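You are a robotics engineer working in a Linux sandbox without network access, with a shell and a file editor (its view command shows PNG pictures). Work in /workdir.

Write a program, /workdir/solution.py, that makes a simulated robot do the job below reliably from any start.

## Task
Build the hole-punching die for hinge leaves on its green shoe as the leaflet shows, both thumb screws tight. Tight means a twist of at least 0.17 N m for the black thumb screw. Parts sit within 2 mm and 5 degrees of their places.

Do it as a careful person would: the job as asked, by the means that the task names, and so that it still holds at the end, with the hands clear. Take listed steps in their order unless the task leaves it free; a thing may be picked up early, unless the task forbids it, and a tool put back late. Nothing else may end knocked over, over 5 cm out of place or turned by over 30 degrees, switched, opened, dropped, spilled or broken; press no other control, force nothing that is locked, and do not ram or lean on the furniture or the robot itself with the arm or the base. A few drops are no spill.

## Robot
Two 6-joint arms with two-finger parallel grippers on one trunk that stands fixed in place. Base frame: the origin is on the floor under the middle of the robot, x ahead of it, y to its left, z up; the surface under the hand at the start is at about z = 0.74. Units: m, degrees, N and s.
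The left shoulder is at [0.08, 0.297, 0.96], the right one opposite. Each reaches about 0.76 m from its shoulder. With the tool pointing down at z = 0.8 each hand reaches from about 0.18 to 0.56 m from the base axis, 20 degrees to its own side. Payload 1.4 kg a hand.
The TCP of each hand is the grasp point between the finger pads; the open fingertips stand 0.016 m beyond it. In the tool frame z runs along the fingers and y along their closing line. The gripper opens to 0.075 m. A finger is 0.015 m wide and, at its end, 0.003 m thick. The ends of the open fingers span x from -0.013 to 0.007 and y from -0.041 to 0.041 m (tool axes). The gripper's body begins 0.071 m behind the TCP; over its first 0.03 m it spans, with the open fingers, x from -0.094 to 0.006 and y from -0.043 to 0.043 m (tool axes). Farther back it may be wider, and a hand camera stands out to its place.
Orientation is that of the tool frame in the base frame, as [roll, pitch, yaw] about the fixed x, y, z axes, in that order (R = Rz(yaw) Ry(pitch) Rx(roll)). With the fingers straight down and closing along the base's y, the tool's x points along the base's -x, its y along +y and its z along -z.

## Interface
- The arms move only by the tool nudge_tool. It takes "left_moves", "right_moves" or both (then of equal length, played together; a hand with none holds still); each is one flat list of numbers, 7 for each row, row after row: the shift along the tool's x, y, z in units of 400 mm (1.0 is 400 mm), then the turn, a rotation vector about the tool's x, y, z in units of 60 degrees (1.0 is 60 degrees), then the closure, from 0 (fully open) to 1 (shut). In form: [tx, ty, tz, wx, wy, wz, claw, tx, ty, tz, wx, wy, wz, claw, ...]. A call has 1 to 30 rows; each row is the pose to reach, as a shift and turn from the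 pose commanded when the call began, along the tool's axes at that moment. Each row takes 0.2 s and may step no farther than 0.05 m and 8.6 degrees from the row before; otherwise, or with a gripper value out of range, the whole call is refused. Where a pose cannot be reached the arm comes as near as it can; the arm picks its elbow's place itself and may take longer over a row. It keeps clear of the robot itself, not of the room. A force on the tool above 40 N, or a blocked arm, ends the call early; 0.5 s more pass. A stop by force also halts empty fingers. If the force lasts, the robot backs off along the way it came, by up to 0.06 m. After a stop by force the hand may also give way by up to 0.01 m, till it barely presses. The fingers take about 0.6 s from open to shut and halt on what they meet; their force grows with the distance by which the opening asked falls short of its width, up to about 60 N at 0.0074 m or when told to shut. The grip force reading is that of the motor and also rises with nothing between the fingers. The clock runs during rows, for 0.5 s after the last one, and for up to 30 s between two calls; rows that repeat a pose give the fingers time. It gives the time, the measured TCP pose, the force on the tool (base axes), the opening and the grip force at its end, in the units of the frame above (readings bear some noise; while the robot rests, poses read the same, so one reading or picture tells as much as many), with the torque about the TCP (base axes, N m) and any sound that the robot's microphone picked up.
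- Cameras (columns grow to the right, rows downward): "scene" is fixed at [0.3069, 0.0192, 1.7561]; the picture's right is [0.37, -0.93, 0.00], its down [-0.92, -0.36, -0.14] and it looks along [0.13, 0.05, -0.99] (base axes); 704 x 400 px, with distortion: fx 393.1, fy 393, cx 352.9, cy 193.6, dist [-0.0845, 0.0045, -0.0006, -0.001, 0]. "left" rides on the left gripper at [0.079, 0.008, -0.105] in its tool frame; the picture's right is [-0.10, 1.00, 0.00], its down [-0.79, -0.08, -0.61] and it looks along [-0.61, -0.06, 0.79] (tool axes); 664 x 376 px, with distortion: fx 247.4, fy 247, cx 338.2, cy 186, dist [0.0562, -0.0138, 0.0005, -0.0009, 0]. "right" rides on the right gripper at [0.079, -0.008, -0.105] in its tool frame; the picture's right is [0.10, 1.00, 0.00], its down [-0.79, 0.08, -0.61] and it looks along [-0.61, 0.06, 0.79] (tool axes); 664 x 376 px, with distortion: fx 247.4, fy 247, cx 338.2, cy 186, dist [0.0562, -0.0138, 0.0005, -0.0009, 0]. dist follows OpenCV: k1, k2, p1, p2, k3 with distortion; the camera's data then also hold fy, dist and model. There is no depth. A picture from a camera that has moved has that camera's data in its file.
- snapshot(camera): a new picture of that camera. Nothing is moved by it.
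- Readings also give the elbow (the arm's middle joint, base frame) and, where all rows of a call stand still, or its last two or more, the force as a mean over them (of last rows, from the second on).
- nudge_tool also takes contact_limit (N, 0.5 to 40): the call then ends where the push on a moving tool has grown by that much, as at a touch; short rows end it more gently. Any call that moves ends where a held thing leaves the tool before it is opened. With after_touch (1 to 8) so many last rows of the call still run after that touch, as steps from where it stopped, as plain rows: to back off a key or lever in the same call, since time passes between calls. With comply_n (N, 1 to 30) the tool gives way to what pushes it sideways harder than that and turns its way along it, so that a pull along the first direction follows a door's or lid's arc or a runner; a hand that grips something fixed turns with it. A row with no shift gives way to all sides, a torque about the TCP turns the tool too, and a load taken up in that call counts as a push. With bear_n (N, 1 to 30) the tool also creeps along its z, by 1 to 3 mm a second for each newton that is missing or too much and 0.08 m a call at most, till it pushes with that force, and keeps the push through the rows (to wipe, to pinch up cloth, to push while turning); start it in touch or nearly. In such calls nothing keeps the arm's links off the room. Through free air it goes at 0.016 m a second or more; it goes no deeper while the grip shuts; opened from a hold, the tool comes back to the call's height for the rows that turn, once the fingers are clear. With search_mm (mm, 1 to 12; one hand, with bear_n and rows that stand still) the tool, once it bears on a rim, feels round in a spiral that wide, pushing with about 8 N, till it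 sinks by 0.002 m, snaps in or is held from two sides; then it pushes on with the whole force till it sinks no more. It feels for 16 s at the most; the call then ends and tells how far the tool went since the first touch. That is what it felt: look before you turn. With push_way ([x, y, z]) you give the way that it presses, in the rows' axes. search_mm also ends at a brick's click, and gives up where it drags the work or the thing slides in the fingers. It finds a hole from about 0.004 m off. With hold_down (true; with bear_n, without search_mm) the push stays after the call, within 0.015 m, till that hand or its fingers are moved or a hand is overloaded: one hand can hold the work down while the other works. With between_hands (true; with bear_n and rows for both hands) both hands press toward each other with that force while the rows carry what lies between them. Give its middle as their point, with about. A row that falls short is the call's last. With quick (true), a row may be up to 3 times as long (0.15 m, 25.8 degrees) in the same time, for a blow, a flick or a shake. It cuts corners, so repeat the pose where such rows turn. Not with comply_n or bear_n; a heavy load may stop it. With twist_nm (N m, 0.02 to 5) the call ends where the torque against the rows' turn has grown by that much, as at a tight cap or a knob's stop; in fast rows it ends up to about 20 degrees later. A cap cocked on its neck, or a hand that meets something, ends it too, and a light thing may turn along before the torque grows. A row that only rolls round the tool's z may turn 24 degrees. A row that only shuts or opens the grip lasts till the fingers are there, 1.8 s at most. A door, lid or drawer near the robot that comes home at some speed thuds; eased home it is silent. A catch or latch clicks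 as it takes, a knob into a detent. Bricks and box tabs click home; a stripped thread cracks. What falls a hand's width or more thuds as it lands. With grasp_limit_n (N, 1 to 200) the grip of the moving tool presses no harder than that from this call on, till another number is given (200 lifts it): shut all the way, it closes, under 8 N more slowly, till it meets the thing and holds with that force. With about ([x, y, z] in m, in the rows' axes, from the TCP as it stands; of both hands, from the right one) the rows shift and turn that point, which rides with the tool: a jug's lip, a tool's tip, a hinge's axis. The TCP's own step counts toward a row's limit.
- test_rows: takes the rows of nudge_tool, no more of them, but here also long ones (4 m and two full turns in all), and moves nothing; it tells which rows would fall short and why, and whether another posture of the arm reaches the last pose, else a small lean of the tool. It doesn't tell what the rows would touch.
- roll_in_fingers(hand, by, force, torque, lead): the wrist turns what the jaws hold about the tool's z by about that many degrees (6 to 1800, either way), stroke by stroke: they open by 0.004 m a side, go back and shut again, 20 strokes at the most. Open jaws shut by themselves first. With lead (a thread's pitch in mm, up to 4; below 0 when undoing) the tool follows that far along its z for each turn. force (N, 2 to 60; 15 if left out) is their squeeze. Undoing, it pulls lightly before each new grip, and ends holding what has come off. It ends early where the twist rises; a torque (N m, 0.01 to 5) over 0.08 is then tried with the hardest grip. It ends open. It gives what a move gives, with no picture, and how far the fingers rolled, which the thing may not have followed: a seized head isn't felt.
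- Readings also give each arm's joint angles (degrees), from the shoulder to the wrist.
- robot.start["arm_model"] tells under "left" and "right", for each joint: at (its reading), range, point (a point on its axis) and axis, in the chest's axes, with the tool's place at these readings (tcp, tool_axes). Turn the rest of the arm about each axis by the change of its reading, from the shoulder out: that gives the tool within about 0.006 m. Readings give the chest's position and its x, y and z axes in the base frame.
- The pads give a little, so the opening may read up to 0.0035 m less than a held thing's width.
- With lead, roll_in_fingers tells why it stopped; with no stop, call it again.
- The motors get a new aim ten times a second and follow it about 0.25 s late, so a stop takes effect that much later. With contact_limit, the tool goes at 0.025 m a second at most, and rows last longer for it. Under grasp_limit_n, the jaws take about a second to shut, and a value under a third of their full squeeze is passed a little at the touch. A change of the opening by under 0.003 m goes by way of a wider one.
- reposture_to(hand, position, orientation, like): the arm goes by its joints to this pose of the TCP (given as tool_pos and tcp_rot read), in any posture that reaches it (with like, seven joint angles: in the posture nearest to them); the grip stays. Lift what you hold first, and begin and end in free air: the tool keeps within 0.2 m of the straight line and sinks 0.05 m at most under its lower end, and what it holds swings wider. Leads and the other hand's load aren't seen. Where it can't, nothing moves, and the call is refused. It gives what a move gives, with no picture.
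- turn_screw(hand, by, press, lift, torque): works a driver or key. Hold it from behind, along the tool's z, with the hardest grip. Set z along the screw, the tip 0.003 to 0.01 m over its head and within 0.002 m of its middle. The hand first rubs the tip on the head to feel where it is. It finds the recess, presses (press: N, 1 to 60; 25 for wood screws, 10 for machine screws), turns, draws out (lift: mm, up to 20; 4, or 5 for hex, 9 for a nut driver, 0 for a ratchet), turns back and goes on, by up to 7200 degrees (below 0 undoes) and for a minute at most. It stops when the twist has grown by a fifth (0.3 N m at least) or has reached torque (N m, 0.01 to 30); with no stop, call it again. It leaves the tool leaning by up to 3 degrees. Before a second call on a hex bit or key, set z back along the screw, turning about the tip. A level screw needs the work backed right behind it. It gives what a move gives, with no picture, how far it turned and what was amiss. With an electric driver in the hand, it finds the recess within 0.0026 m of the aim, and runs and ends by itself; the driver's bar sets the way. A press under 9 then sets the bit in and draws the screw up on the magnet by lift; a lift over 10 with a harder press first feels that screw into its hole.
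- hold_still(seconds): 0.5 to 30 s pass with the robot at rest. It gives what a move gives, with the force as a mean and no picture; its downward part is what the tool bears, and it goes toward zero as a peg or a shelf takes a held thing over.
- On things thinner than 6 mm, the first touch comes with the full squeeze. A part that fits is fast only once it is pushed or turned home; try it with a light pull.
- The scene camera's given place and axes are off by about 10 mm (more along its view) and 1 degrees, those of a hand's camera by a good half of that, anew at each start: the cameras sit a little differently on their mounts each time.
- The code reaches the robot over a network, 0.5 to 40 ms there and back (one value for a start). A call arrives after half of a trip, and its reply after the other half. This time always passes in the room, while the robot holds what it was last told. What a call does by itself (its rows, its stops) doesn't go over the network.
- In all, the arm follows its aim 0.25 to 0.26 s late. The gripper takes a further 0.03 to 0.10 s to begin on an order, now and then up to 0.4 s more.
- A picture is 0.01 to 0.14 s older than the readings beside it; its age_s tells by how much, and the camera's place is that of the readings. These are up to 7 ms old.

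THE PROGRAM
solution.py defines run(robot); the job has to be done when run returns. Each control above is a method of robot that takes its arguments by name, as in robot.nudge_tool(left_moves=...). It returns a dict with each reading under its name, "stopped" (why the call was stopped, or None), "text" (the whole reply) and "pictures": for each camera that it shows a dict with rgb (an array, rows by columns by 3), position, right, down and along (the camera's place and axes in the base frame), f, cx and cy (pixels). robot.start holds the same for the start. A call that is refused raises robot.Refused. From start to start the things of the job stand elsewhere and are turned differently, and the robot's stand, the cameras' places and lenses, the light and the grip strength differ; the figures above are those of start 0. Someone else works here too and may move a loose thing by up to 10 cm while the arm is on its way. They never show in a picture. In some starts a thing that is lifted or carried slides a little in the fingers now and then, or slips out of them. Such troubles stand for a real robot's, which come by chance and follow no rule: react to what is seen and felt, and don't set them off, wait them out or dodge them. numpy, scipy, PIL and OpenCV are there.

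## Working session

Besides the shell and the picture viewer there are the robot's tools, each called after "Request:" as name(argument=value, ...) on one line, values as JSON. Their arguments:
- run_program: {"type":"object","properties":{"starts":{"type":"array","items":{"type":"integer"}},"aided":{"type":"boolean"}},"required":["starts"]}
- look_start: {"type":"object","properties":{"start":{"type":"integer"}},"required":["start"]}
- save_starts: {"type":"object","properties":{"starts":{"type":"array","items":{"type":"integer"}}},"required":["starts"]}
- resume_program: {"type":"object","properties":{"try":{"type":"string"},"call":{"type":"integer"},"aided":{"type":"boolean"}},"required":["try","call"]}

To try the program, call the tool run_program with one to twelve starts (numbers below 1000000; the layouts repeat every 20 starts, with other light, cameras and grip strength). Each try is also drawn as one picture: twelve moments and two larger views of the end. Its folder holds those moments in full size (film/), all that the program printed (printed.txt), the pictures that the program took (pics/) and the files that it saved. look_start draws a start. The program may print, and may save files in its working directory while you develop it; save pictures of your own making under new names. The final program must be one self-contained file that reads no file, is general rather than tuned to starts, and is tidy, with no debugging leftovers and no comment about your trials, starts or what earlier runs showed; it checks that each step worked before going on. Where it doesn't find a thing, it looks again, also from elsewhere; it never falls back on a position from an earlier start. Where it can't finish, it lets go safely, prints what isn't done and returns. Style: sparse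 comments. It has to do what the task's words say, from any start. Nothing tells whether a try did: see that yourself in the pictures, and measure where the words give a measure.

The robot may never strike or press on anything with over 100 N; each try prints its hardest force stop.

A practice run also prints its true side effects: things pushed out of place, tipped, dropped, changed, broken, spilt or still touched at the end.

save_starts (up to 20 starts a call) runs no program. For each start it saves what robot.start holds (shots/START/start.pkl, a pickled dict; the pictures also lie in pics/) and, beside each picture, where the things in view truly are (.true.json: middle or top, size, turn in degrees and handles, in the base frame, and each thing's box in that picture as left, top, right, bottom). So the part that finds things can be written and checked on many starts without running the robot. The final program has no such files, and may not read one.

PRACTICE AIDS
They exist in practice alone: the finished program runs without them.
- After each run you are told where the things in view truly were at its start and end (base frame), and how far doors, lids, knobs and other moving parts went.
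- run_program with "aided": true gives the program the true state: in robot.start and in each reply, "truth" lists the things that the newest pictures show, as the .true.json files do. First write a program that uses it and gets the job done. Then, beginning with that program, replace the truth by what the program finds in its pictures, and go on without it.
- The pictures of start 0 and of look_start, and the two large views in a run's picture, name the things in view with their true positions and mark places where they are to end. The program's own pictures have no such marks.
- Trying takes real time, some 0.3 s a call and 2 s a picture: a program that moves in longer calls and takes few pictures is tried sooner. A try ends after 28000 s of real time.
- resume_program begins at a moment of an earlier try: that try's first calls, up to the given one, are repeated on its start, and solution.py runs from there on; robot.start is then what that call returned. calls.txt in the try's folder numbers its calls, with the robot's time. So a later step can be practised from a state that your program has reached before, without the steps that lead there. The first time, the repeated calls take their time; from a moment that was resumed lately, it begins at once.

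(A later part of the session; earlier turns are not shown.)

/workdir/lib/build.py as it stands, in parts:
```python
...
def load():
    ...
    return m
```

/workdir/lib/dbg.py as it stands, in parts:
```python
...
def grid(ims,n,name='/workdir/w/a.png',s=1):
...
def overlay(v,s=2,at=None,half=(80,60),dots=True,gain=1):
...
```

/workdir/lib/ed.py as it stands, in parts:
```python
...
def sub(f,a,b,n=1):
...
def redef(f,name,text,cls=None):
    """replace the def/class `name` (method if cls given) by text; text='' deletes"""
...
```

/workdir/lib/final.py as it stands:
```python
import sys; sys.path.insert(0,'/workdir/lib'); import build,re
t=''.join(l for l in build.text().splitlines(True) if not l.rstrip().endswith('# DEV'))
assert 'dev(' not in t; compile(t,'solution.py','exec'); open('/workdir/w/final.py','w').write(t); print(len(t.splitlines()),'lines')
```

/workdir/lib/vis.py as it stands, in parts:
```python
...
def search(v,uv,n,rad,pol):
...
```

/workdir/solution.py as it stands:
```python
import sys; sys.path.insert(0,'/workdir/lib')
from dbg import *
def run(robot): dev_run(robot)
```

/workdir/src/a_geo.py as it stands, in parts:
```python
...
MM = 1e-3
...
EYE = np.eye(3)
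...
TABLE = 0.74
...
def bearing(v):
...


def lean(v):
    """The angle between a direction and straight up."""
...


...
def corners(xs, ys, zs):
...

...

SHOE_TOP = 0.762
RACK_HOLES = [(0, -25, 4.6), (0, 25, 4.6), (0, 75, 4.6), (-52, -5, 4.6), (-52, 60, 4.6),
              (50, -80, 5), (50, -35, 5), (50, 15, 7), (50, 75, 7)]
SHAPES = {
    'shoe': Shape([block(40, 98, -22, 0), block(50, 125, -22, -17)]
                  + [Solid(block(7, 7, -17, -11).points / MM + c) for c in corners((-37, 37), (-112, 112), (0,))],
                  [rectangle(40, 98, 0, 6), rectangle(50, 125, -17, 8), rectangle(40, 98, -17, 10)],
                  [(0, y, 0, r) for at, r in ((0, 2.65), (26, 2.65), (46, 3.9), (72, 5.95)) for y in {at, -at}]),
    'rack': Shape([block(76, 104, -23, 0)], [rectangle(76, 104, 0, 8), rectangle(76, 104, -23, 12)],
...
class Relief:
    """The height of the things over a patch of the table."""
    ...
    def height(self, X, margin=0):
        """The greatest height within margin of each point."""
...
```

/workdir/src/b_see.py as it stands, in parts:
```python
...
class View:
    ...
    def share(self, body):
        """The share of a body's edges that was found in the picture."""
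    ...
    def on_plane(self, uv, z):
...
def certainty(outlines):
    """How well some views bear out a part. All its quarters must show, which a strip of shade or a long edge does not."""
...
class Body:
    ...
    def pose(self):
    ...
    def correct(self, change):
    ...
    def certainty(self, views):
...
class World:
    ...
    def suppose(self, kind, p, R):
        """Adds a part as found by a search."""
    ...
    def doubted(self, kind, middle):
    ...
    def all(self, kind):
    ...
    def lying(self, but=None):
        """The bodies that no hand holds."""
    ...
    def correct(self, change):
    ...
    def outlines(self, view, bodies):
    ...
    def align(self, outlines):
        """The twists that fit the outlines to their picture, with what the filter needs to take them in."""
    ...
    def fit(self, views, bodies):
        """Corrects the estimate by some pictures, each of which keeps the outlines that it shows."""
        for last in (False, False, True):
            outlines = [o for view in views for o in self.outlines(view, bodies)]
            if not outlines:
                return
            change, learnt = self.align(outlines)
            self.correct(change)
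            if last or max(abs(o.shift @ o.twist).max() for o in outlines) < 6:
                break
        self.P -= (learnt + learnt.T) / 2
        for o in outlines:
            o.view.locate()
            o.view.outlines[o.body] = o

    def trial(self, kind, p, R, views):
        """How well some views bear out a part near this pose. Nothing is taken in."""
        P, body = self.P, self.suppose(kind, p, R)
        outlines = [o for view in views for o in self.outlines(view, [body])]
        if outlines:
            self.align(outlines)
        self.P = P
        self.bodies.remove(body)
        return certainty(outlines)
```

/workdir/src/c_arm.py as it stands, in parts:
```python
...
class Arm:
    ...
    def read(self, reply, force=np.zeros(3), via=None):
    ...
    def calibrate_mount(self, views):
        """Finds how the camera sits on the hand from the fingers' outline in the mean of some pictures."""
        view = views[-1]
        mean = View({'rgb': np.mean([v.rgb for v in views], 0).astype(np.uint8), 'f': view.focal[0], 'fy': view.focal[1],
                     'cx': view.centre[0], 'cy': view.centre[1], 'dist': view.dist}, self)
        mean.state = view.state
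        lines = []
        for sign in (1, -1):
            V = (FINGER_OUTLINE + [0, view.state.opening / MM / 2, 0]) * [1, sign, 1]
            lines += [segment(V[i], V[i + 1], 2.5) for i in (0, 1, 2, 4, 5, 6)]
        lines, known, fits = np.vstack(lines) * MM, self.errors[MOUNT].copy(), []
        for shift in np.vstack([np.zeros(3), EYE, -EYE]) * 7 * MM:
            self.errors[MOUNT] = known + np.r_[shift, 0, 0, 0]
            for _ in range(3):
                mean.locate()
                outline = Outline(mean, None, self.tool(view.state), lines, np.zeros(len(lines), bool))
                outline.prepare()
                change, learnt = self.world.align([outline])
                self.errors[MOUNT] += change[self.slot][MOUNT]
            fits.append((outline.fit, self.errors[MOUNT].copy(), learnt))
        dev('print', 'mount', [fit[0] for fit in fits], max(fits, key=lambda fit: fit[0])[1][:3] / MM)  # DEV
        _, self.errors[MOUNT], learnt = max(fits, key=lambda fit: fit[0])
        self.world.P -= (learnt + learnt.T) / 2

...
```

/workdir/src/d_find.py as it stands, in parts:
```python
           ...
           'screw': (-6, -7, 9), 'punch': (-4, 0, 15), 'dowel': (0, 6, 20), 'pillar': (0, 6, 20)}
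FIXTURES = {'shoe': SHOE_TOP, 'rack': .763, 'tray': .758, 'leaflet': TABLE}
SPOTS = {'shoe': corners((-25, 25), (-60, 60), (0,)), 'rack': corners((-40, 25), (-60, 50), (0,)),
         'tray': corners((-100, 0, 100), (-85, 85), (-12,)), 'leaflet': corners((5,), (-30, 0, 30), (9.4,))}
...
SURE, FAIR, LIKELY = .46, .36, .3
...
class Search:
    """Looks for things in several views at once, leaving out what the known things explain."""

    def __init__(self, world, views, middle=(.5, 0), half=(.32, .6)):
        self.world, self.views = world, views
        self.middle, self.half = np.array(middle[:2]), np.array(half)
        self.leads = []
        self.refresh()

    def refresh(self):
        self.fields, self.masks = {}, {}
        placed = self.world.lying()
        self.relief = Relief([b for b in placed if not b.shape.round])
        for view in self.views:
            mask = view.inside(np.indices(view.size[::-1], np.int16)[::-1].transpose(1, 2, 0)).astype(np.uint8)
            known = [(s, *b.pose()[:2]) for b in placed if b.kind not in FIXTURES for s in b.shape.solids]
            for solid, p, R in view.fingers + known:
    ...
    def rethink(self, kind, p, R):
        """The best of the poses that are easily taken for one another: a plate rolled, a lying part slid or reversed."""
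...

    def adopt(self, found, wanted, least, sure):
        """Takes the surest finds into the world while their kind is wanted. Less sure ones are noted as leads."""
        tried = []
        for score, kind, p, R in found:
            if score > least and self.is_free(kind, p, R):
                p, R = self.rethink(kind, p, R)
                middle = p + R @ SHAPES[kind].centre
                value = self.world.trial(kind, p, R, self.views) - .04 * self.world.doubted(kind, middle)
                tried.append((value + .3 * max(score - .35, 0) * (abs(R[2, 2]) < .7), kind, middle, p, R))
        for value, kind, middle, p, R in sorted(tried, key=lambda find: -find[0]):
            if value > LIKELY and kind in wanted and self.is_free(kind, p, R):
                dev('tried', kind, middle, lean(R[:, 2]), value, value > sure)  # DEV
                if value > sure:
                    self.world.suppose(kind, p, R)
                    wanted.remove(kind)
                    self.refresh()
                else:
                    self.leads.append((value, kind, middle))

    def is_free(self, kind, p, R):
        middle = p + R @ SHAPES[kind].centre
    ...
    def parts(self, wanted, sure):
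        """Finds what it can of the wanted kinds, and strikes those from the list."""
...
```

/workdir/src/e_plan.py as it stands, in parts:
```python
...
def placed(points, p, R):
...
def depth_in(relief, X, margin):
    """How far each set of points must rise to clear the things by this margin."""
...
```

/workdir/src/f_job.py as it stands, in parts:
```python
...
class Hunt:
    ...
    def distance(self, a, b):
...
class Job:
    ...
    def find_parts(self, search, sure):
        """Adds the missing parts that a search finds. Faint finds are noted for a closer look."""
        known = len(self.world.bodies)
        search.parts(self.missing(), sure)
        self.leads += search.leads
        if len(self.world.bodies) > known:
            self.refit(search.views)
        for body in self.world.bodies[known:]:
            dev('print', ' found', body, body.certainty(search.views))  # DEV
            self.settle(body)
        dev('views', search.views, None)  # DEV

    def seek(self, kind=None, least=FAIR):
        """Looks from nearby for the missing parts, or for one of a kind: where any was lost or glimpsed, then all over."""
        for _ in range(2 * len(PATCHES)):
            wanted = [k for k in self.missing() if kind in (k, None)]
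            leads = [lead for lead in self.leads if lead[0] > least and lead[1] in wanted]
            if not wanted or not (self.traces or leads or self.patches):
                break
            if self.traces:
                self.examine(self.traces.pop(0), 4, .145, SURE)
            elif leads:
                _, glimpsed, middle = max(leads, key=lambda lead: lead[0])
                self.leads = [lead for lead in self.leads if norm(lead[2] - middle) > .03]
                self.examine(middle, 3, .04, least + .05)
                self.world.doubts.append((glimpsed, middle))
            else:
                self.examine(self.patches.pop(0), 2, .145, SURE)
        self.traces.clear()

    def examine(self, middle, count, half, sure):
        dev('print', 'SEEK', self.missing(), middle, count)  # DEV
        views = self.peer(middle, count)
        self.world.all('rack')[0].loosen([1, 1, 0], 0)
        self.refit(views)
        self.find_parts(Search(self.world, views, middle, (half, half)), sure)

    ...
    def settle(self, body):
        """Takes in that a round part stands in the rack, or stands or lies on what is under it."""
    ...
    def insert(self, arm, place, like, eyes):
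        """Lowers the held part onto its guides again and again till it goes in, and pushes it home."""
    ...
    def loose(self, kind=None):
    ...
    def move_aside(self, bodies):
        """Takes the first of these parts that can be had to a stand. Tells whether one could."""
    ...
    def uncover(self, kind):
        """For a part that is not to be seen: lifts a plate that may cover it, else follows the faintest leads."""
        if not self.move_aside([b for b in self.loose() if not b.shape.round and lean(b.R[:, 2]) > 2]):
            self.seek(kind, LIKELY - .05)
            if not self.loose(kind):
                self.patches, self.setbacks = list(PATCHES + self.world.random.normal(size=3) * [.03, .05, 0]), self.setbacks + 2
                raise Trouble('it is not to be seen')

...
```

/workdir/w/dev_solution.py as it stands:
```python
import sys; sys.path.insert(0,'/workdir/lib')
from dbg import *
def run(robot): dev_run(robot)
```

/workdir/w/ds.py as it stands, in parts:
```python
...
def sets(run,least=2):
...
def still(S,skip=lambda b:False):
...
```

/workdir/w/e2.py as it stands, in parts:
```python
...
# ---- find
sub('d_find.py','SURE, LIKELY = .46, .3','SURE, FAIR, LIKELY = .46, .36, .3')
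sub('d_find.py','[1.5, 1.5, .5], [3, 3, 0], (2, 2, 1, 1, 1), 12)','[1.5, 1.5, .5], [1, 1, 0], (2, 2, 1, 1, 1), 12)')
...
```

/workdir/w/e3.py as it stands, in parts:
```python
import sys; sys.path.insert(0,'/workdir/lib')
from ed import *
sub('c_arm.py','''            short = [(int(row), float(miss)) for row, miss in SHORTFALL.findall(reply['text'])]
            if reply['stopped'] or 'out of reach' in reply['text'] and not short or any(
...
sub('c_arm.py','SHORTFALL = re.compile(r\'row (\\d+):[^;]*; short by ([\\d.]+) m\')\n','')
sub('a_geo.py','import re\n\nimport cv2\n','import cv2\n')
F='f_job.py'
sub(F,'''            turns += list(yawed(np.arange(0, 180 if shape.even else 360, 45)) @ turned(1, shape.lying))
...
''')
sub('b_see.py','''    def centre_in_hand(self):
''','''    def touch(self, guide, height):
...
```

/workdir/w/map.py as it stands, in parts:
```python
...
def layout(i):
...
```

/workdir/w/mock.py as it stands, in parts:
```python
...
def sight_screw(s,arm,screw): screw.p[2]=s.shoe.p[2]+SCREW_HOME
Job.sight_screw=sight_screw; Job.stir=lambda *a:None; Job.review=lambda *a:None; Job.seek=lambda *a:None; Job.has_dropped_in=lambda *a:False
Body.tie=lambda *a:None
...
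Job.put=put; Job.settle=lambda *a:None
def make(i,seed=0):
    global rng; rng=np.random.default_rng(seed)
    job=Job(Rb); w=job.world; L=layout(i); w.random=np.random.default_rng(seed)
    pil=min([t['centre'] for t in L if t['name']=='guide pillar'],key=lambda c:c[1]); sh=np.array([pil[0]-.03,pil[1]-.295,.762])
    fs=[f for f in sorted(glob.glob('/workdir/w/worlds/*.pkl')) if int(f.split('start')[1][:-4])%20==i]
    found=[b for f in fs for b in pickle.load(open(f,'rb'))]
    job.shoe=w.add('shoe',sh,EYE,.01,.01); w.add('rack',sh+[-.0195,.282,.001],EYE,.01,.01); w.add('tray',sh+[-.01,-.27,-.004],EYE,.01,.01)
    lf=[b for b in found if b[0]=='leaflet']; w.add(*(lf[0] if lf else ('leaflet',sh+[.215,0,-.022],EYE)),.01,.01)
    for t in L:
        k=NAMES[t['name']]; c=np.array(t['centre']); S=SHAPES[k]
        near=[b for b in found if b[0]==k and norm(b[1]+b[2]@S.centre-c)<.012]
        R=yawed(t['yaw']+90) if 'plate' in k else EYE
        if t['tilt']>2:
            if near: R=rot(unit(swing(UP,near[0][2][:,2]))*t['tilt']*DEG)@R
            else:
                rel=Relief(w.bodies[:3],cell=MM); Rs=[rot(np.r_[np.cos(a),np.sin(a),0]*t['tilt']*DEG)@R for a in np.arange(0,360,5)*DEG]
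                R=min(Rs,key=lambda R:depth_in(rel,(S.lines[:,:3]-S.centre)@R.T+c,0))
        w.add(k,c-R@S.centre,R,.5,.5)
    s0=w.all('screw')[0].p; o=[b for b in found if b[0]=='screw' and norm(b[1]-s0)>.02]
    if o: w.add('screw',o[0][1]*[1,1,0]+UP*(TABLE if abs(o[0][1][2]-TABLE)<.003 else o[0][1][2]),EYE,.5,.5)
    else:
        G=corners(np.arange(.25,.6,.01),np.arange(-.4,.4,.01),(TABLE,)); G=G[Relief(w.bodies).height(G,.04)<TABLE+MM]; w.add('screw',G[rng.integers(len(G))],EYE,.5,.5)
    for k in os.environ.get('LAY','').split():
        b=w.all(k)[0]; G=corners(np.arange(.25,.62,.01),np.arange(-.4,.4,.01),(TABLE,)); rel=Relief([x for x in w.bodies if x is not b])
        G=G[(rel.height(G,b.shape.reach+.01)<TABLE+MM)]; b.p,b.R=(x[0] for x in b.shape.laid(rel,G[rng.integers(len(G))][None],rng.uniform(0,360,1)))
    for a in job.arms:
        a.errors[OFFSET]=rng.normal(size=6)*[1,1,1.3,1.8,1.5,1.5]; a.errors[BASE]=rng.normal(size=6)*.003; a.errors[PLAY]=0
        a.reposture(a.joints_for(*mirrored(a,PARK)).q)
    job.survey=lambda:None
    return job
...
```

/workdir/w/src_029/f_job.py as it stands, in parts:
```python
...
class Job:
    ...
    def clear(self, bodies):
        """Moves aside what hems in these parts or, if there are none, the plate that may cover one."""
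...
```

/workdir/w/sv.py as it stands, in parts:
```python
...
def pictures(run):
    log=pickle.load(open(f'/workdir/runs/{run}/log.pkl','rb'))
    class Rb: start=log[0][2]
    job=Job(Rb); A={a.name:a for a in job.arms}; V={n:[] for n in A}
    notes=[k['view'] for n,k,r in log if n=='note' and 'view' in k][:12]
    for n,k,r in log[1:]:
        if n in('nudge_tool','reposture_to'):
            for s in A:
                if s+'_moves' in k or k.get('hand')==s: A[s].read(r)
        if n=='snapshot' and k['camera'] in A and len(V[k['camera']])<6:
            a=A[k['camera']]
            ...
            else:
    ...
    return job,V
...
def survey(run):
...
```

```bash
cd /workdir; python - <<'E'
import sys; sys.path.insert(0,'/workdir/w')
from map import *
for i in range(20): print(i,[(t['name'],t['tilt'],t['centre']) for t in layout(i) if t['tilt']>1 and t['name'] not in('guide pillar','dowel')], len(layout(i)))
E
grep -n "found foot\|found top\|found die\|found punch plate" runs/029_start*/out.txt | awk '{print $1,$4,$5,$NF-0,$0}' | grep -o "start...*lean [0-9.]*" | sed 's/\/out.txt[^f]*//; s/\[.*\]//' | awk '{print $NF}' | sort -n | tr '\n' ' '
```

```text
0 [('blue top plate', 2, [0.57, -0.114, 0.754])] 16
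1 [('hole punch', 85, [0.544, 0.231, 0.745])] 16
2 [('blue top plate', 3, [0.59, -0.125, 0.752])] 16
3 [('blue top plate', 4, [0.627, -0.472, 0.754])] 16
4 [] 16
5 [] 16
6 [('blue top plate', 7, [0.492, -0.294, 0.758])] 16
7 [('blue top plate', 13, [0.579, -0.141, 0.752])] 16
8 [] 16
9 [('blue top plate', 12, [0.337, -0.218, 0.752])] 16
10 [] 16
11 [('blue top plate', 14, [0.574, -0.406, 0.76])] 16
12 [('blue top plate', 10, [0.496, -0.442, 0.764])] 16
13 [('hole punch', 16, [0.465, 0.297, 0.76]), ('blue top plate', 2, [0.284, -0.064, 0.75])] 16
14 [] 16
15 [] 16
16 [('blue top plate', 7, [0.506, -0.281, 0.763])] 16
17 [('blue top plate', 12, [0.628, -0.183, 0.753])] 16
18 [('hole punch', 85, [0.433, 0.124, 0.745]), ('blue top plate', 4, [0.553, -0.351, 0.753])] 16
19 [('blue top plate', 2, [0.566, -0.184, 0.766])] 16
0.1 0.2 0.3 0.3 0.3 0.3 0.3 0.4 0.5 0.5 0.5 0.6 0.7 0.7 0.7 0.8 0.8 0.8 1.1 1.3 1.4 2.1 2.3 2.3 2.4 2.5 2.6 3.2 3.3 4.0 4.9 7.5 7.6 9.8 12.2 13.2 14.6 
```

```bash
cd /workdir; python - <<'E'
import sys; sys.path.insert(0,'/workdir/lib')
from ed import *
sub('f_job.py','''        if not self.move_aside([b for b in self.loose() if not b.shape.round and lean(b.R[:, 2]) > 2]):
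''','''        room = lambda b: -depth_in(Relief(self.world.lying(but=b)), placed(b.shape.lines[b.shape.lines[:, 2] == 0, :3], b.p, b.R)[:, None], 0).min()
        if not self.move_aside([b for b in self.loose() if not b.shape.round and room(b) > 15 * MM]):
''')
s=open('w/mock.py').read()
s=s.replace("Job.seek=lambda *a:None;","")
s=s.replace("def make(i","""def seek(s,*a):
    if s.traces and len(s.world.all('bush'))<3: s.world.add('bush',[.56,-.14,TABLE],EYE,.5,.5)
    s.traces.clear()
Job.seek=seek
def make(i""")
open('w/mock.py','w').write(s)
E
(python w/mock.py 19; SEED=1 LAY="pillar screw" python w/mock.py 3; SEED=2 LAY="dowel bush" python w/mock.py 9 ) 2>&1 | cut -c1-700 &
(SEED=3 LAY="spring punch" python w/mock.py 10; SEED=4 python w/mock.py 1;  SEED=5 LAY="pillar punch screw" python w/mock.py 14) 2>&1 | cut -c1-700; wait
```

```text
10 OK sim834 cpu92 doL:2>1 doL:4>2 diPR:5>3 buR:3>0 buR:4>1 buR:4>0 piL:1>0 piL:4>2 spL:3>1 spR:6>3 puPR:4>3 puL:5>2 puL:6>2 puL:23>stand(0.37,0.03) puR:10>stand(0.26,-0.32) puR:9>4 toPR:3>1 scR:3>0 scL:5>2 swingR:12/8 swingR:12/7
 1 OK sim782 cpu69 doL:1>0 doL:1>0 diPR:12>4 buL:4>0 buL:5>1 buL:6>1 piL:1>0 piL:1>1 spL:1>0 spL:2>1 puPR:8>2 puL:4>0 puL:6>0 puL:22>stand(0.28,0.32) puL:9>4 toPL:3>1 scL:2>0 scL:6>2 swingL:12/7 swingL:12/8
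14 OK sim769 cpu58 doL:1>0 doL:1>0 diPR:8>4 buL:2>0 buL:2>0 buL:3>0 piL:0>0 piL:9>5 spL:1>0 spL:1>0 puPR:5>1 puL:3>0 puL:5>1 puR:11>4 toPL:3>0 scR:4>1 scR:5>3 swingL:12/7 swingL:12/7
19 Traceback (most recent call last):
  File "/workdir/w/mock.py", line 98, in one
    try: job.build(); end='OK'
         ~~~~~~~~~^^
  File "/workdir/src/f_job.py", line 846, in build
    self.advance()
    ~~~~~~~~~~~~^^
  File "/workdir/src/f_job.py", line 810, in advance
    return self.tighten(slack[0]) if slack else self.centre()
           ~~~~~~~~~~~~^^^^^^^^^^
  File "/workdir/src/f_job.py", line 568, in tighten
    arm, grasp = self.swing_about(screw)
                 ~~~~~~~~~~~~~~~~^^^^^^^
  File "/workdir/src/f_job.py", line 551, in swing_about
    grasps, home = self.grasps['screw'], self.shoe.point(*screw.seat.point[:2], SCREW_HOME)
                                                          ^^^^^^^^^^^^^^^^
AttributeError: 'NoneType' object has no attribute 'point'
 sim692 cpu101 doL:1>0 doL:1>0 diPR:8>1 buL:3>0 buL:4>1 toPR:12>stand(0.26,-0.10) buR:4>1 piL:0>0 piL:1>0 spL:1>0 spL:1>0 puPR:5>1 puL:3>0 puL:4>1 puL:4>0 toPL:3>1 scL:2>0 scL:3>1 swingL:12/7
 3 OK sim802 cpu74 doL:3>1 doR:4>1 diPR:3>0 buR:3>0 buR:4>1 buR:5>1 piL:2>1 piL:18>stand(0.28,0.17) piL:6>4 spR:1>6 spR:1>0 puPR:3>1 puR:4>0 puL:6>2 puL:7>2 toPR:5>2 scR:2>0 scR:5>2 swingR:12/7 swingR:12/8
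 9 OK sim824 cpu83 doL:1>0 doL:24>stand(0.30,0.32) doL:7>2 diPR:10>1 buL:3>0 buL:3>1 buL:26>stand(0.36,0.04) buR:4>1 piL:1>0 piL:2>1 spL:1>0 spL:2>1 puPR:6>2 puL:4>0 puL:5>1 puL:7>2 toPL:7>1 scL:3>0 scL:6>1 swingR:12/8 swingL:12/8
```

```bash
cd /workdir; cat > w/x9.py <<'E'
import sys; sys.path.insert(0,'/workdir/w')
from sv import *
def md(what,*a):
    if what=='print' and a[0]=='mount': print('  ',fmt(a[1]),a[2].round(1),end='')
M.dev=md
for run in sorted(glob.glob('/workdir/runs/029_*')):
    r=os.path.basename(run); job,V=pictures(r); t=time.time(); print(r[-2:],end='')
    for a in job.arms: a.calibrate_mount(V[a.name])
    print(' %.1fs'%(time.time()-t))
E
python w/x9.py & (sed -i 's/RUNS=\[.*/RUNS=[os.path.basename(r) for r in sorted(glob.glob("\/workdir\/runs\/029_*"))]/; s/Pool(2)/Pool(int(os.environ.get("J",2)))/; s/traces %d.%len(job.traces)/leads %s'"'"'%[(l[1],round(l[0],2)) for l in job.leads if l[1] in job.missing()]/' w/sv.py; J=1 python w/sv.py > w/sv.out 2>&1); wait; cat w/sv.out
```

```text
40   [0.74 0.74 0.74 0.74 0.74 0.74 0.74] [ 3.   0.6 -6.5]   [0.82 0.82 0.82 0.82 0.82 0.82 0.82] [0.7 1.  4.2] 2.1s
41   [0.85 0.85 0.85 0.85 0.85 0.85 0.85] [ 9.6  7.4 -7.2]   [0.90 0.90 0.90 0.90 0.90 0.90 0.90] [ 1.  -0.5  3.1] 2.1s
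43   [0.85 0.85 0.85 0.85 0.85 0.85 0.85] [ 1.2 -8.2  9. ]   [0.90 0.90 0.90 0.90 0.90 0.90 0.90] [-6.7 -3.   2. ] 2.4s
44   [0.92 0.92 0.92 0.92 0.92 0.92 0.92] [  5.5   1.2 -11.8]   [0.88 0.88 0.88 0.88 0.88 0.88 0.88] [-4.9 -0.9  7.7] 3.0s
46   [0.77 0.77 0.77 0.77 0.77 0.77 0.77] [-3.2 -4.6 -2.2]   [0.86 0.86 0.86 0.86 0.86 0.86 0.86] [ 0.3  2.7 12.7] 2.7s
47   [0.85 0.85 0.85 0.85 0.85 0.85 0.85] [-0.8  2.7 -0.1]   [0.84 0.84 0.84 0.84 0.84 0.84 0.84] [-0.9 -7.5  5.9] 1.7s
51   [0.89 0.89 0.89 0.89 0.89 0.89 0.89] [-2.4 -3.   8.4]   [0.83 0.83 0.83 0.83 0.83 0.83 0.83] [-4.2  8.4  7.1] 1.9s
52   [0.84 0.84 0.84 0.84 0.84 0.84 0.84] [-4.1 -3.9 -1.2]   [0.91 0.91 0.91 0.91 0.91 0.91 0.91] [-8.  -7.2 -0. ] 1.9s
53   [0.84 0.84 0.84 0.84 0.84 0.84 0.84] [-2.3  5.4 -0.2]   [0.89 0.89 0.89 0.88 0.89 0.89 0.89] [ 1.3 -1.2  4.4] 1.8s
57   [0.86 0.86 0.86 0.86 0.86 0.86 0.86] [ 4.5 -4.  -7.6]   [0.93 0.93 0.93 0.93 0.93 0.93 0.93] [-7.3  0.8  5.6] 1.9s
58   [0.85 0.85 0.85 0.85 0.85 0.85 0.85] [ 7.2  4.2 -4.6]   [0.79 0.79 0.79 0.79 0.79 0.79 0.79] [-3.5 -3.3  1.7] 1.9s
59   [0.79 0.46 0.45 0.79 0.79 0.79 0.45] [-11.7  -6.5  17.7]   [0.88 0.88 0.88 0.88 0.88 0.88 0.88] [-5.2  7.8  0.1] 2.5s
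start40 r[-19 282] t[ -10 -270] l[220  44] ~spring[-5.  0. -0.]0 (screw) leads [] 44s
start41 r[-19 282] t[ -10 -270] l[ 205 -132] +spring[ 0.42 -0.05  0.76] -pillar[0.535, 0.43] -spring[0.61, 0.448] leads [('screw', np.float64(0.41))] 55s
start43 r[-20 281] t[ -10 -270] l[215 -53] leads [] 45s
start44 r[-19 282] t[ -10 -270] l[202  79] (screw) ~bush[ 1.  0. -2.]90 -bush[0.706, -0.126] leads [('bush', np.float64(0.39))] 44s
start46 r[-20 282] t[ -10 -270] l[209  43] (screw) +spring[ 0.53 -0.04  0.76] -spring[0.243, 0.178] leads [] 28s
start47 r[-19 282] t[ -10 -270] l[201  77] ~spring[ 6.  7. -0.]0 (screw) -punch[0.256, 0.305] leads [('punch', np.float64(0.44)), ('punch', np.float64(0.45)), ('punch', np.float64(0.31))] 46s
start51 r[-19 282] t[ -10 -270] l[220   6] (screw) leads [] 28s
start52 r[-20 282] t[ -10 -270] l[166 -45] ~spring[ 0. -8. -0.]0 (screw) leads [] 29s
start53 r[-20 282] t[ -10 -270] l[198 -76] (screw) ~punch[-3.  2.  0.]-16 leads [] 34s
start57 r[-19 282] t[ -11 -270] l[199 -83] (screw) -pillar[0.535, 0.43] -punch[0.634, 0.251] -punch[0.738, 0.294] -punch[0.632, 0.363] leads [('pillar', np.float64(0.41)), ('pillar', np.float64(0.39)), ('punch', np.float64(0.39)), ('pillar', np.float64(0.37)), ('punch', np.float64(0.36)), ('punch', np.float64(0.34)), ('punch', np.float64(0.39)), ('pillar', np.float64(0.39)), ('punch', np.float64(0.36)), ('pillar', np.float64(0.35)), ('punch', np.float64(0.35))] 45s
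start58 r[-20 281] t[ -10 -270] l[227  -4] (screw) +spring[ 0.55 -0.01  0.76] -spring[0.298, 0.011] leads [] 41s
start59 r[-20 282] t[ -11 -270] l[215 -58] leads [] 47s
```

```bash
cd /workdir; python - <<'E'
import sys; sys.path.insert(0,'/workdir/w')
from map import *
for s in (41,46,58,47,52,40):
    log=pickle.load(open(f'/workdir/runs/029_start{s}/log.pkl','rb'))
    print(s,[t['centre'] for t in log[0][2]['truth'] if 'spring' in t['name']],[t['centre'] for t in layout(s%20) if 'spring' in t['name']])
E
grep -h "found spring" runs/029_start{41,46,58}/out.txt; cat w/map.py | head -20
```

```text
41 [[0.412, -0.059, 0.763], [0.61, 0.448, 0.763]] [[0.412, -0.059, 0.763], [0.61, 0.448, 0.763]]
46 [[0.243, 0.178, 0.763], [0.532, -0.045, 0.763]] [[0.243, 0.178, 0.763], [0.532, -0.045, 0.763]]
58 [[0.298, 0.011, 0.763], [0.546, -0.011, 0.763]] [[0.298, 0.011, 0.763], [0.546, -0.011, 0.763]]
47 [[0.331, -0.075, 0.763], [0.558, 0.074, 0.763]] [[0.331, -0.075, 0.763], [0.558, 0.074, 0.763]]
52 [[0.247, 0.193, 0.763], [0.28, -0.165, 0.763]] [[0.247, 0.193, 0.763], [0.28, -0.165, 0.763]]
40 [[0.327, 0.079, 0.763], [0.594, 0.181, 0.763]] [[0.327, 0.079, 0.763], [0.594, 0.181, 0.763]]
  42  found spring [ 0.401 -0.061  0.741] lean 0.7 0.78 [0.79 0.81 0.85]
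 124  found spring [0.603 0.446 0.741] lean 3.6 0.67 [0.50 0.70 0.93]
  42  found spring [ 0.524 -0.054  0.741] lean 2.7 0.80 [0.85 0.86 0.87]
  42  found spring [0.237 0.174 0.742] lean 1.0 0.73 [0.65 0.65 0.76]
  41  found spring [0.545 0.    0.741] lean 1.8 0.81 [0.75 0.78 0.79]
  41  found spring [0.297 0.015 0.741] lean 2.1 0.69 [0.85 0.87 0.87]
import sys; sys.path.insert(0,'/workdir/lib'); sys.path.insert(0,'/workdir/w')
from dbg import *
import json,glob
def layout(i):
    T={}
    for f in glob.glob(f'/workdir/shots/{i}/pics/*.true.json'):
        for t in json.load(open(f))['things']: T[t['name'],tuple(t['centre'])]=t
    return list(T.values())
COL={'pillar':(120,120,120),'dowel':(160,160,160),'spring':(255,0,0),'bush':(220,170,0),'punch':(0,160,160),'screw':(0,0,0),'die plate':(40,40,40),'punch plate':(190,190,200),'top plate':(0,0,255)}
if __name__=='__main__':
  ims=[]
  for i in range(20):
    T=layout(i); im=np.full((260,400,3),255,np.uint8); S=400
    px=lambda x,y:(int(200-y*S),int(260-(x-.15)*S))
    pil=min([t['centre'] for t in T if t['name']=='guide pillar'],key=lambda c:c[1]); sh=np.array([pil[0]-.03,pil[1]-.295])
    def box(c,hx,hy,col,yaw=0,th=1):
        P=(corners((-hx,hx),(-hy,hy),(0,))[[0,1,3,2]]@yawed(yaw).T)[:,:2]+c[:2]
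        cv2.polylines(im,[np.array([px(*p) for p in P])],True,col,th)
    box(sh,.04,.098,(0,160,0)); box(sh,.05,.125,(0,160,0)); box(sh+[-.02,.283],.075,.105,(160,100,0)); box(sh+[-.056,-.266],.11,.095,(160,100,0))
    for t in T:
```

```bash
cd /workdir; cat > w/y3.py <<'E'
import sys; sys.path.insert(0,'/workdir/w')
from sv import *
def errs(run,B,shoe):
    T=layout(int(run.split('start')[1])%20); pil=min([t['centre'] for t in T if t['name']=='guide pillar'],key=lambda c:c[1]); sh=np.array([pil[0]-.03,pil[1]-.295,.762]); o=''
    for k,p,R in B:
        if k in FIXTURES: continue
        m=(p+R@SHAPES[k].centre-shoe[0])@shoe[1]+sh; t=min([t for t in T if NAMES[t['name']]==k],key=lambda t:norm(m-t['centre']))
        o+=' %s%s'%(k[:2],((m-t['centre'])/MM).round().astype(int)) if k=='spring' else ' %s%.0f'%(k[:2],norm(m-t['centre'])/MM)
    return o
def one(s):
    run=f'029_start{s}'; log=pickle.load(open(f'/workdir/runs/{run}/log.pkl','rb')); B=[k['view'] for n,k,r in log if n=='note' and 'view' in k][0]['bodies']
    o=errs(run,B,[b[1:] for b in B if b[0]=='shoe'][0])
    job,views=survey(run)
    o+='\n'+errs(run,[(b.kind,b.p,b.R) for b in job.world.bodies],(job.shoe.p,job.shoe.R))
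    for b in job.world.all('spring'): o+='\n   %s %.2f %s'%(fmt(b),b.certainty(views),[round(v.share(b),2) for v in views if b in v.outlines])
    return o
import multiprocessing
with multiprocessing.Pool(2) as P:
    for o in P.imap(one,(46,58)): print(o.replace('np.float64',''))
E
python w/y3.py
```

```text
 di2 pu1 to1 pi2 pi1 do1 do2 sp[-1  0  0] sp[-1  1  0] bu1 bu1 bu1 pu1 pu1 pu1 sc277 sc2
 di2 pu1 to1 do1 pi1 pi1 do1 sp[-4 -2  0] pu1 bu1 bu1 sc277 sp[2 2 0] pu1 sc1 bu1 pu1
   spring [ 0.52  -0.055  0.74 ] lean 0.0 0.29 [(0.55), (0.51), (0.02), (0.48), (0.58), (0.1)]
   spring [ 0.526 -0.05   0.74 ] lean 0.0 0.63 [(0.74), (0.91), (0.73), (0.42)]
 di2 pu1 to2 pi1 pi1 do1 do1 sp[-2  0  0] sp[-1 -1  0] bu1 pu2 bu1 bu1 sc52 pu0 pu1 sc3
 di2 pu1 to2 pi1 pi1 do0 do1 sp[-2  0  0] bu1 sc53 bu1 sp[-1  2  0] bu1 pu1 pu1 sc2 pu0
   spring [ 0.545 -0.     0.74 ] lean 0.0 0.49 [(0.53), (0.58), (0.75), (0.81)]
   spring [0.546 0.002 0.74 ] lean 0.0 0.61 [(0.69), (0.55), (0.75), (0.72)]
```

```bash
cd /workdir; python - <<'E'
import sys; sys.path.insert(0,'/workdir/lib')
from ed import *
sub('b_see.py','''        """How well some views bear out a part near this pose. Nothing is taken in."""''','''        """How well some views bear out a part near this pose, and the pose that fits them. Nothing is taken in."""''')
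sub('b_see.py','''            self.align(outlines)
        self.P = P
        self.bodies.remove(body)
        return certainty(outlines)''','''            body.correct(self.align(outlines)[0])
        self.P = P
        self.bodies.remove(body)
        return certainty(outlines), body.p, body.R

    def has_room(self, shape, middle, but=None):
        """Whether a part with its middle here keeps out of the other parts."""
        room = max(shape.shaft - 2 * MM, 3 * MM) if shape.round else 3 * MM
        return all(solid.distance((middle - b.pose()[0]) @ b.pose()[1]) > room
                   for b in self.bodies if b.kind not in FIXTURES and b is not but for solid in b.shape.solids)''')
redef('d_find.py','is_free','','Search')
redef('d_find.py','adopt','''
    def adopt(self, found, wanted, least, sure):
        """Takes the surest finds into the world while their kind is wanted. Less sure ones are noted as leads."""
        world, tried = self.world, []
        for score, kind, p, R in found:
            if score > least and world.has_room(SHAPES[kind], p + R @ SHAPES[kind].centre):
                value, p, R = world.trial(kind, *self.rethink(kind, p, R), self.views)
                middle = p + R @ SHAPES[kind].centre
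                value += .3 * max(score - .35, 0) * (abs(R[2, 2]) < .7) - .04 * world.doubted(kind, middle)
                tried.append((value, kind, middle, p, R))
        for value, kind, middle, p, R in sorted(tried, key=lambda find: -find[0]):
            if value > LIKELY and world.has_room(SHAPES[kind], middle):
                dev('tried', kind, middle, lean(R[:, 2]), value, value > sure and kind in wanted)  # DEV
                if value > sure and kind in wanted:
                    world.suppose(kind, p, R)
                    wanted.remove(kind)
                    self.refresh()
                else:
                    self.leads.append((value, kind, middle))
''','Search')
sub('d_find.py',"FIXTURES = {'shoe': SHOE_TOP, 'rack': .763, 'tray': .758, 'leaflet': TABLE}\n",'')
sub('a_geo.py',"SHOE_TOP = 0.762\n","SHOE_TOP = 0.762\nFIXTURES = {'shoe': SHOE_TOP, 'rack': .763, 'tray': .758, 'leaflet': TABLE}\n")
sub('f_job.py','''        for body in self.world.bodies[known:]:
            dev('print', ' found', body, body.certainty(search.views))  # DEV
            self.settle(body)
''','''        for body in self.world.bodies[known:][::-1]:
            dev('print', ' found', body, body.certainty(search.views))  # DEV
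            if self.world.has_room(body.shape, body.middle(), body):
                self.settle(body)
            else:
                self.world.bodies.remove(body)
''')
sub('f_job.py','''            leads = [lead for lead in self.leads if lead[0] > least and lead[1] in wanted]
''','''            leads = [(value, k, at) for value, k, at in self.leads if value > least and k in wanted and self.world.has_room(SHAPES[k], at)]
''')
sub('c_arm.py','np.vstack([np.zeros(3), EYE, -EYE]) * 7 * MM','np.vstack([np.zeros(3), corners(*[(-6 * MM, 6 * MM)] * 3)])')
E
python w/sv.py | sed 's/np.float64//g'
```

```text
start40 r[-19 282] t[ -10 -270] l[220  44] (screw) leads [] 46s
start41 r[-19 282] t[ -10 -270] l[ 205 -132] -pillar[0.535, 0.43] -spring[0.61, 0.448] leads [] 57s
start43 r[-20 281] t[ -10 -270] l[215 -53] -dowel[0.535, 0.12] leads [('dowel', (0.39)), ('dowel', (0.3)), ('dowel', (0.43)), ('dowel', (0.38)), ('screw', (0.31))] 56s
start44 r[-19 282] t[ -10 -270] l[202  79] (screw) ~bush[ 1.  0. -2.]90 -bush[0.706, -0.126] leads [('bush', (0.41)), ('bush', (0.39)), ('bush', (0.4))] 48s
start46 r[-20 282] t[ -10 -270] l[209  43] (screw) leads [] 34s
start47 r[-19 282] t[ -10 -270] l[201  77] (screw) -punch[0.256, 0.305] leads [('punch', (0.46)), ('punch', (0.32)), ('punch', (0.45)), ('punch', (0.31))] 48s
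start51 r[-19 282] t[ -10 -270] l[220   6] (screw) leads [] 38s
start52 r[-20 282] t[ -10 -270] l[166 -45] (screw) leads [] 28s
start53 r[-20 282] t[ -10 -270] l[198 -76] (screw) ~punch[-4.  1.  0.]-12 leads [] 31s
start57 r[-19 282] t[ -11 -270] l[199 -83] (screw) -pillar[0.535, 0.43] -punch[0.634, 0.251] -punch[0.738, 0.294] -punch[0.632, 0.363] leads [('pillar', (0.41)), ('pillar', (0.45)), ('punch', (0.43)), ('pillar', (0.4)), ('punch', (0.38)), ('punch', (0.33)), ('punch', (0.45)), ('pillar', (0.39)), ('punch', (0.36)), ('punch', (0.34))] 44s
start58 r[-20 281] t[ -10 -270] l[227  -4] (screw) leads [] 39s
start59 r[-20 282] t[ -11 -270] l[215 -58] leads [('bush', (0.41))] 47s
```

```bash
cd /workdir; cat > w/y4.py <<'E'
import sys; sys.path.insert(0,'/workdir/w')
from sv import *
old=World.trial
def trial(s,kind,p,R,views):
    r=old(s,kind,p,R,views)
    if kind==sys.argv[2] and r[0]>.25: print(kind,(r[1]+r[2]@SHAPES[kind].centre).round(3),'%.0f %.2f'%(lean(r[2][:,2]),r[0]))
    return r
World.trial=trial
job,views=survey(sys.argv[1])
print([t['centre'] for t in layout(int(sys.argv[1][-2:])%20) if NAMES[t['name']]==sys.argv[2]])
ims=[]
for b in job.world.all(sys.argv[2]):
    V=sorted([v for v in views if b in v.outlines],key=lambda v:norm(v.p-b.p))[:3]; print(fmt(b),b.certainty(views),[round(float(v.share(b)),2) for v in V])
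    ims+=[overlay(v,5,b.middle(),(22,20)) for v in V]
grid(ims,6)
E
python w/y4.py 029_start44 bush
```

```text
bush [ 0.44  -0.053  0.75 ] 3 0.80
bush [ 0.647 -0.176  0.748] 1 0.39
bush [0.483 0.286 0.759] 5 0.41
bush [ 0.647 -0.176  0.748] 1 0.40
bush [0.483 0.286 0.759] 3 0.40
bush [ 0.647 -0.176  0.747] 90 0.56
[[0.435, -0.037, 0.749], [0.706, -0.126, 0.749], [0.646, -0.152, 0.749]]
bush [ 0.44  -0.053  0.74 ] lean 0.1 0.8081724616505621 [0.87, 0.87, 0.86]
bush [ 0.639 -0.179  0.747] lean 90.0 0.5703202237679089 [0.55, 0.86]
```

View /workdir/w/a.png

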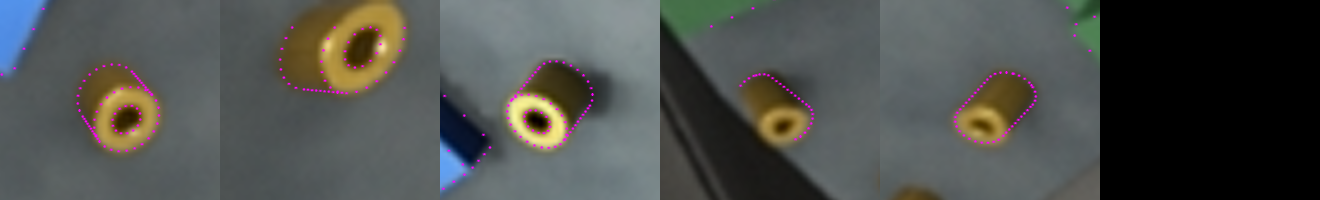

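```bash
cd /workdir; cat > w/y5.py <<'E'
import sys; sys.path.insert(0,'/workdir/w')
from sv import *
job,views=survey('029_start44'); w=job.world
b=w.all('bush')[1]; w.bodies.remove(b); ims=[]
for p in ([.647,-.176,.7385],):
    b=w.suppose('bush',p,EYE); O=[o for v in views for o in w.outlines(v,[b])]; w.align(O); print(certainty(O),[(round(o.fit,2),(o.twist[:3]/MM).round(1),round(norm(o.view.p-b.p),2),o.view.arm.name) for o in O])
    for o in O: o.view.outlines={b:o}; ims.append(overlay(o.view,5,b.middle(),(22,20)))
    w.bodies.remove(b)
for sh in (2,4,8):
    b=w.add('bush',p,EYE,[sh,sh,1],2); O=[o for v in views for o in w.outlines(v,[b])]; w.align(O); print(sh,certainty(O),[(round(o.fit,2),(o.twist[:3]/MM).round(1)) for o in O]); w.bodies.remove(b)
    for o in O: o.view.outlines={b:o}; ims.append(overlay(o.view,5,b.middle(),(22,20)))
print(job.shoe.p,bearing(job.shoe.R[:,0]),[fmt(x) for x in w.all('pillar')+w.all('rack')+w.all('leaflet')])
grid(ims,6)
E
python w/y5.py | sed 's/np.float64//g'
```

```text
0.4554123949547948 [((0.89), array([ 0.4, -0.6,  0.1]), (0.43), 'right')]
2 0.45635018289458634 [((0.89), array([ 0.4, -0.6,  0.1]))]
4 0.45611146293038446 [((0.89), array([ 0.4, -0.6, -0. ]))]
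8 0.4570305674839982 [((0.88), array([ 0.5, -0.6, -0. ]))]
[ 0.559 -0.096  0.762] -2.346759862501721 ['pillar [0.602 0.2   0.748] lean 0.4', 'pillar [0.604 0.26  0.748] lean 0.5', 'rack [0.551 0.186 0.763] lean 0.4', 'leaflet [ 0.763 -0.026  0.741] lean 1.2']
```

View /workdir/w/a.png

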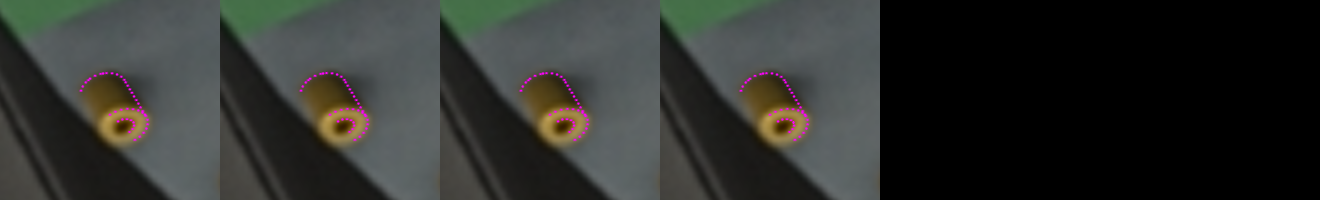

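```bash
cd /workdir; python - <<'E'
import sys; sys.path.insert(0,'/workdir/lib')
from ed import *
sub('d_find.py','''    """Looks for things in several views at once, leaving out what the known things explain."""

    def __init__(self, world, views, middle=(.5, 0), half=(.32, .6)):
        self.world, self.views = world, views
''','''    """Looks for things in several views at once, leaving out what the known things explain.

    A round part that does not stand upright is believed only if the views are close.
    """

    def __init__(self, world, views, middle=(.5, 0), half=(.32, .6), close=False):
        self.world, self.views, self.close = world, views, close
''')
sub('d_find.py','''                dev('tried', kind, middle, lean(R[:, 2]), value, value > sure and kind in wanted)  # DEV
                if value > sure and kind in wanted:
''','''                dev('tried', kind, middle, lean(R[:, 2]), value, value > sure and kind in wanted)  # DEV
                if value > sure and kind in wanted and (self.close or R[2, 2] > .7):
''')
sub('f_job.py','Search(self.world, views, middle, (half, half)), sure)','Search(self.world, views, middle, (half, half), count > 2), sure)')
sub('f_job.py','self.examine(middle, 3, .04, least + .05)','self.examine(middle, 3, .07, least + .05)')
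E
cat > w/y6.py <<'E'
# share of an outline laid on the empty table, in the looks before a grasp
import sys; sys.path.insert(0,'/workdir/w')
from ds import *
rng=np.random.default_rng(0); out={}
for s in (40,41,46,57,58):
    run=f'029_start{s}'; A=sets(run,1); A=[S for S in A if len(S)==1]
    for S in [A[i] for i in rng.choice(len(A)//2,6)]:
        w,V=still(S); v=V[0]
        for k in ('dowel','punch','bush','spring','screw','pillar','die plate','top plate'):
            for _ in range(6):
                p=v.on_plane([[rng.uniform(250,430),rng.uniform(60,200)]],TABLE)[0]
                if Relief(w.bodies).height(p,SHAPES[k].reach*.8)<TABLE+MM and norm(p-v.p)<.35: break
            else: continue
            P=w.P; b=w.add(k,p,EYE,[1.8,1.8,.3],[.3,.3,1]); O=w.outlines(v,[b])
            if O: w.align(O); out.setdefault(k,[]).append(O[0].fit)
            w.P=P; w.bodies.remove(b)
for k in out: print(k,len(out[k]),np.percentile(out[k],[50,90,100]).round(2))
E
python w/y6.py
```

```text
dowel 21 [0.06 0.15 0.31]
spring 20 [0.07 0.12 0.36]
top plate 3 [0.08 0.09 0.09]
punch 18 [0.05 0.08 0.28]
bush 22 [0.06 0.11 0.29]
screw 18 [0.08 0.17 0.3 ]
pillar 14 [0.07 0.25 0.87]
die plate 7 [0.04 0.06 0.06]
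```

```bash
cd /workdir; cp -r src w/src_030; cp w/dev_solution.py solution.py; python lib/final.py; python -m pyflakes w/final.py 2>&1 | head
```

```text
2503 lines
python3.13: No module named pyflakes
```

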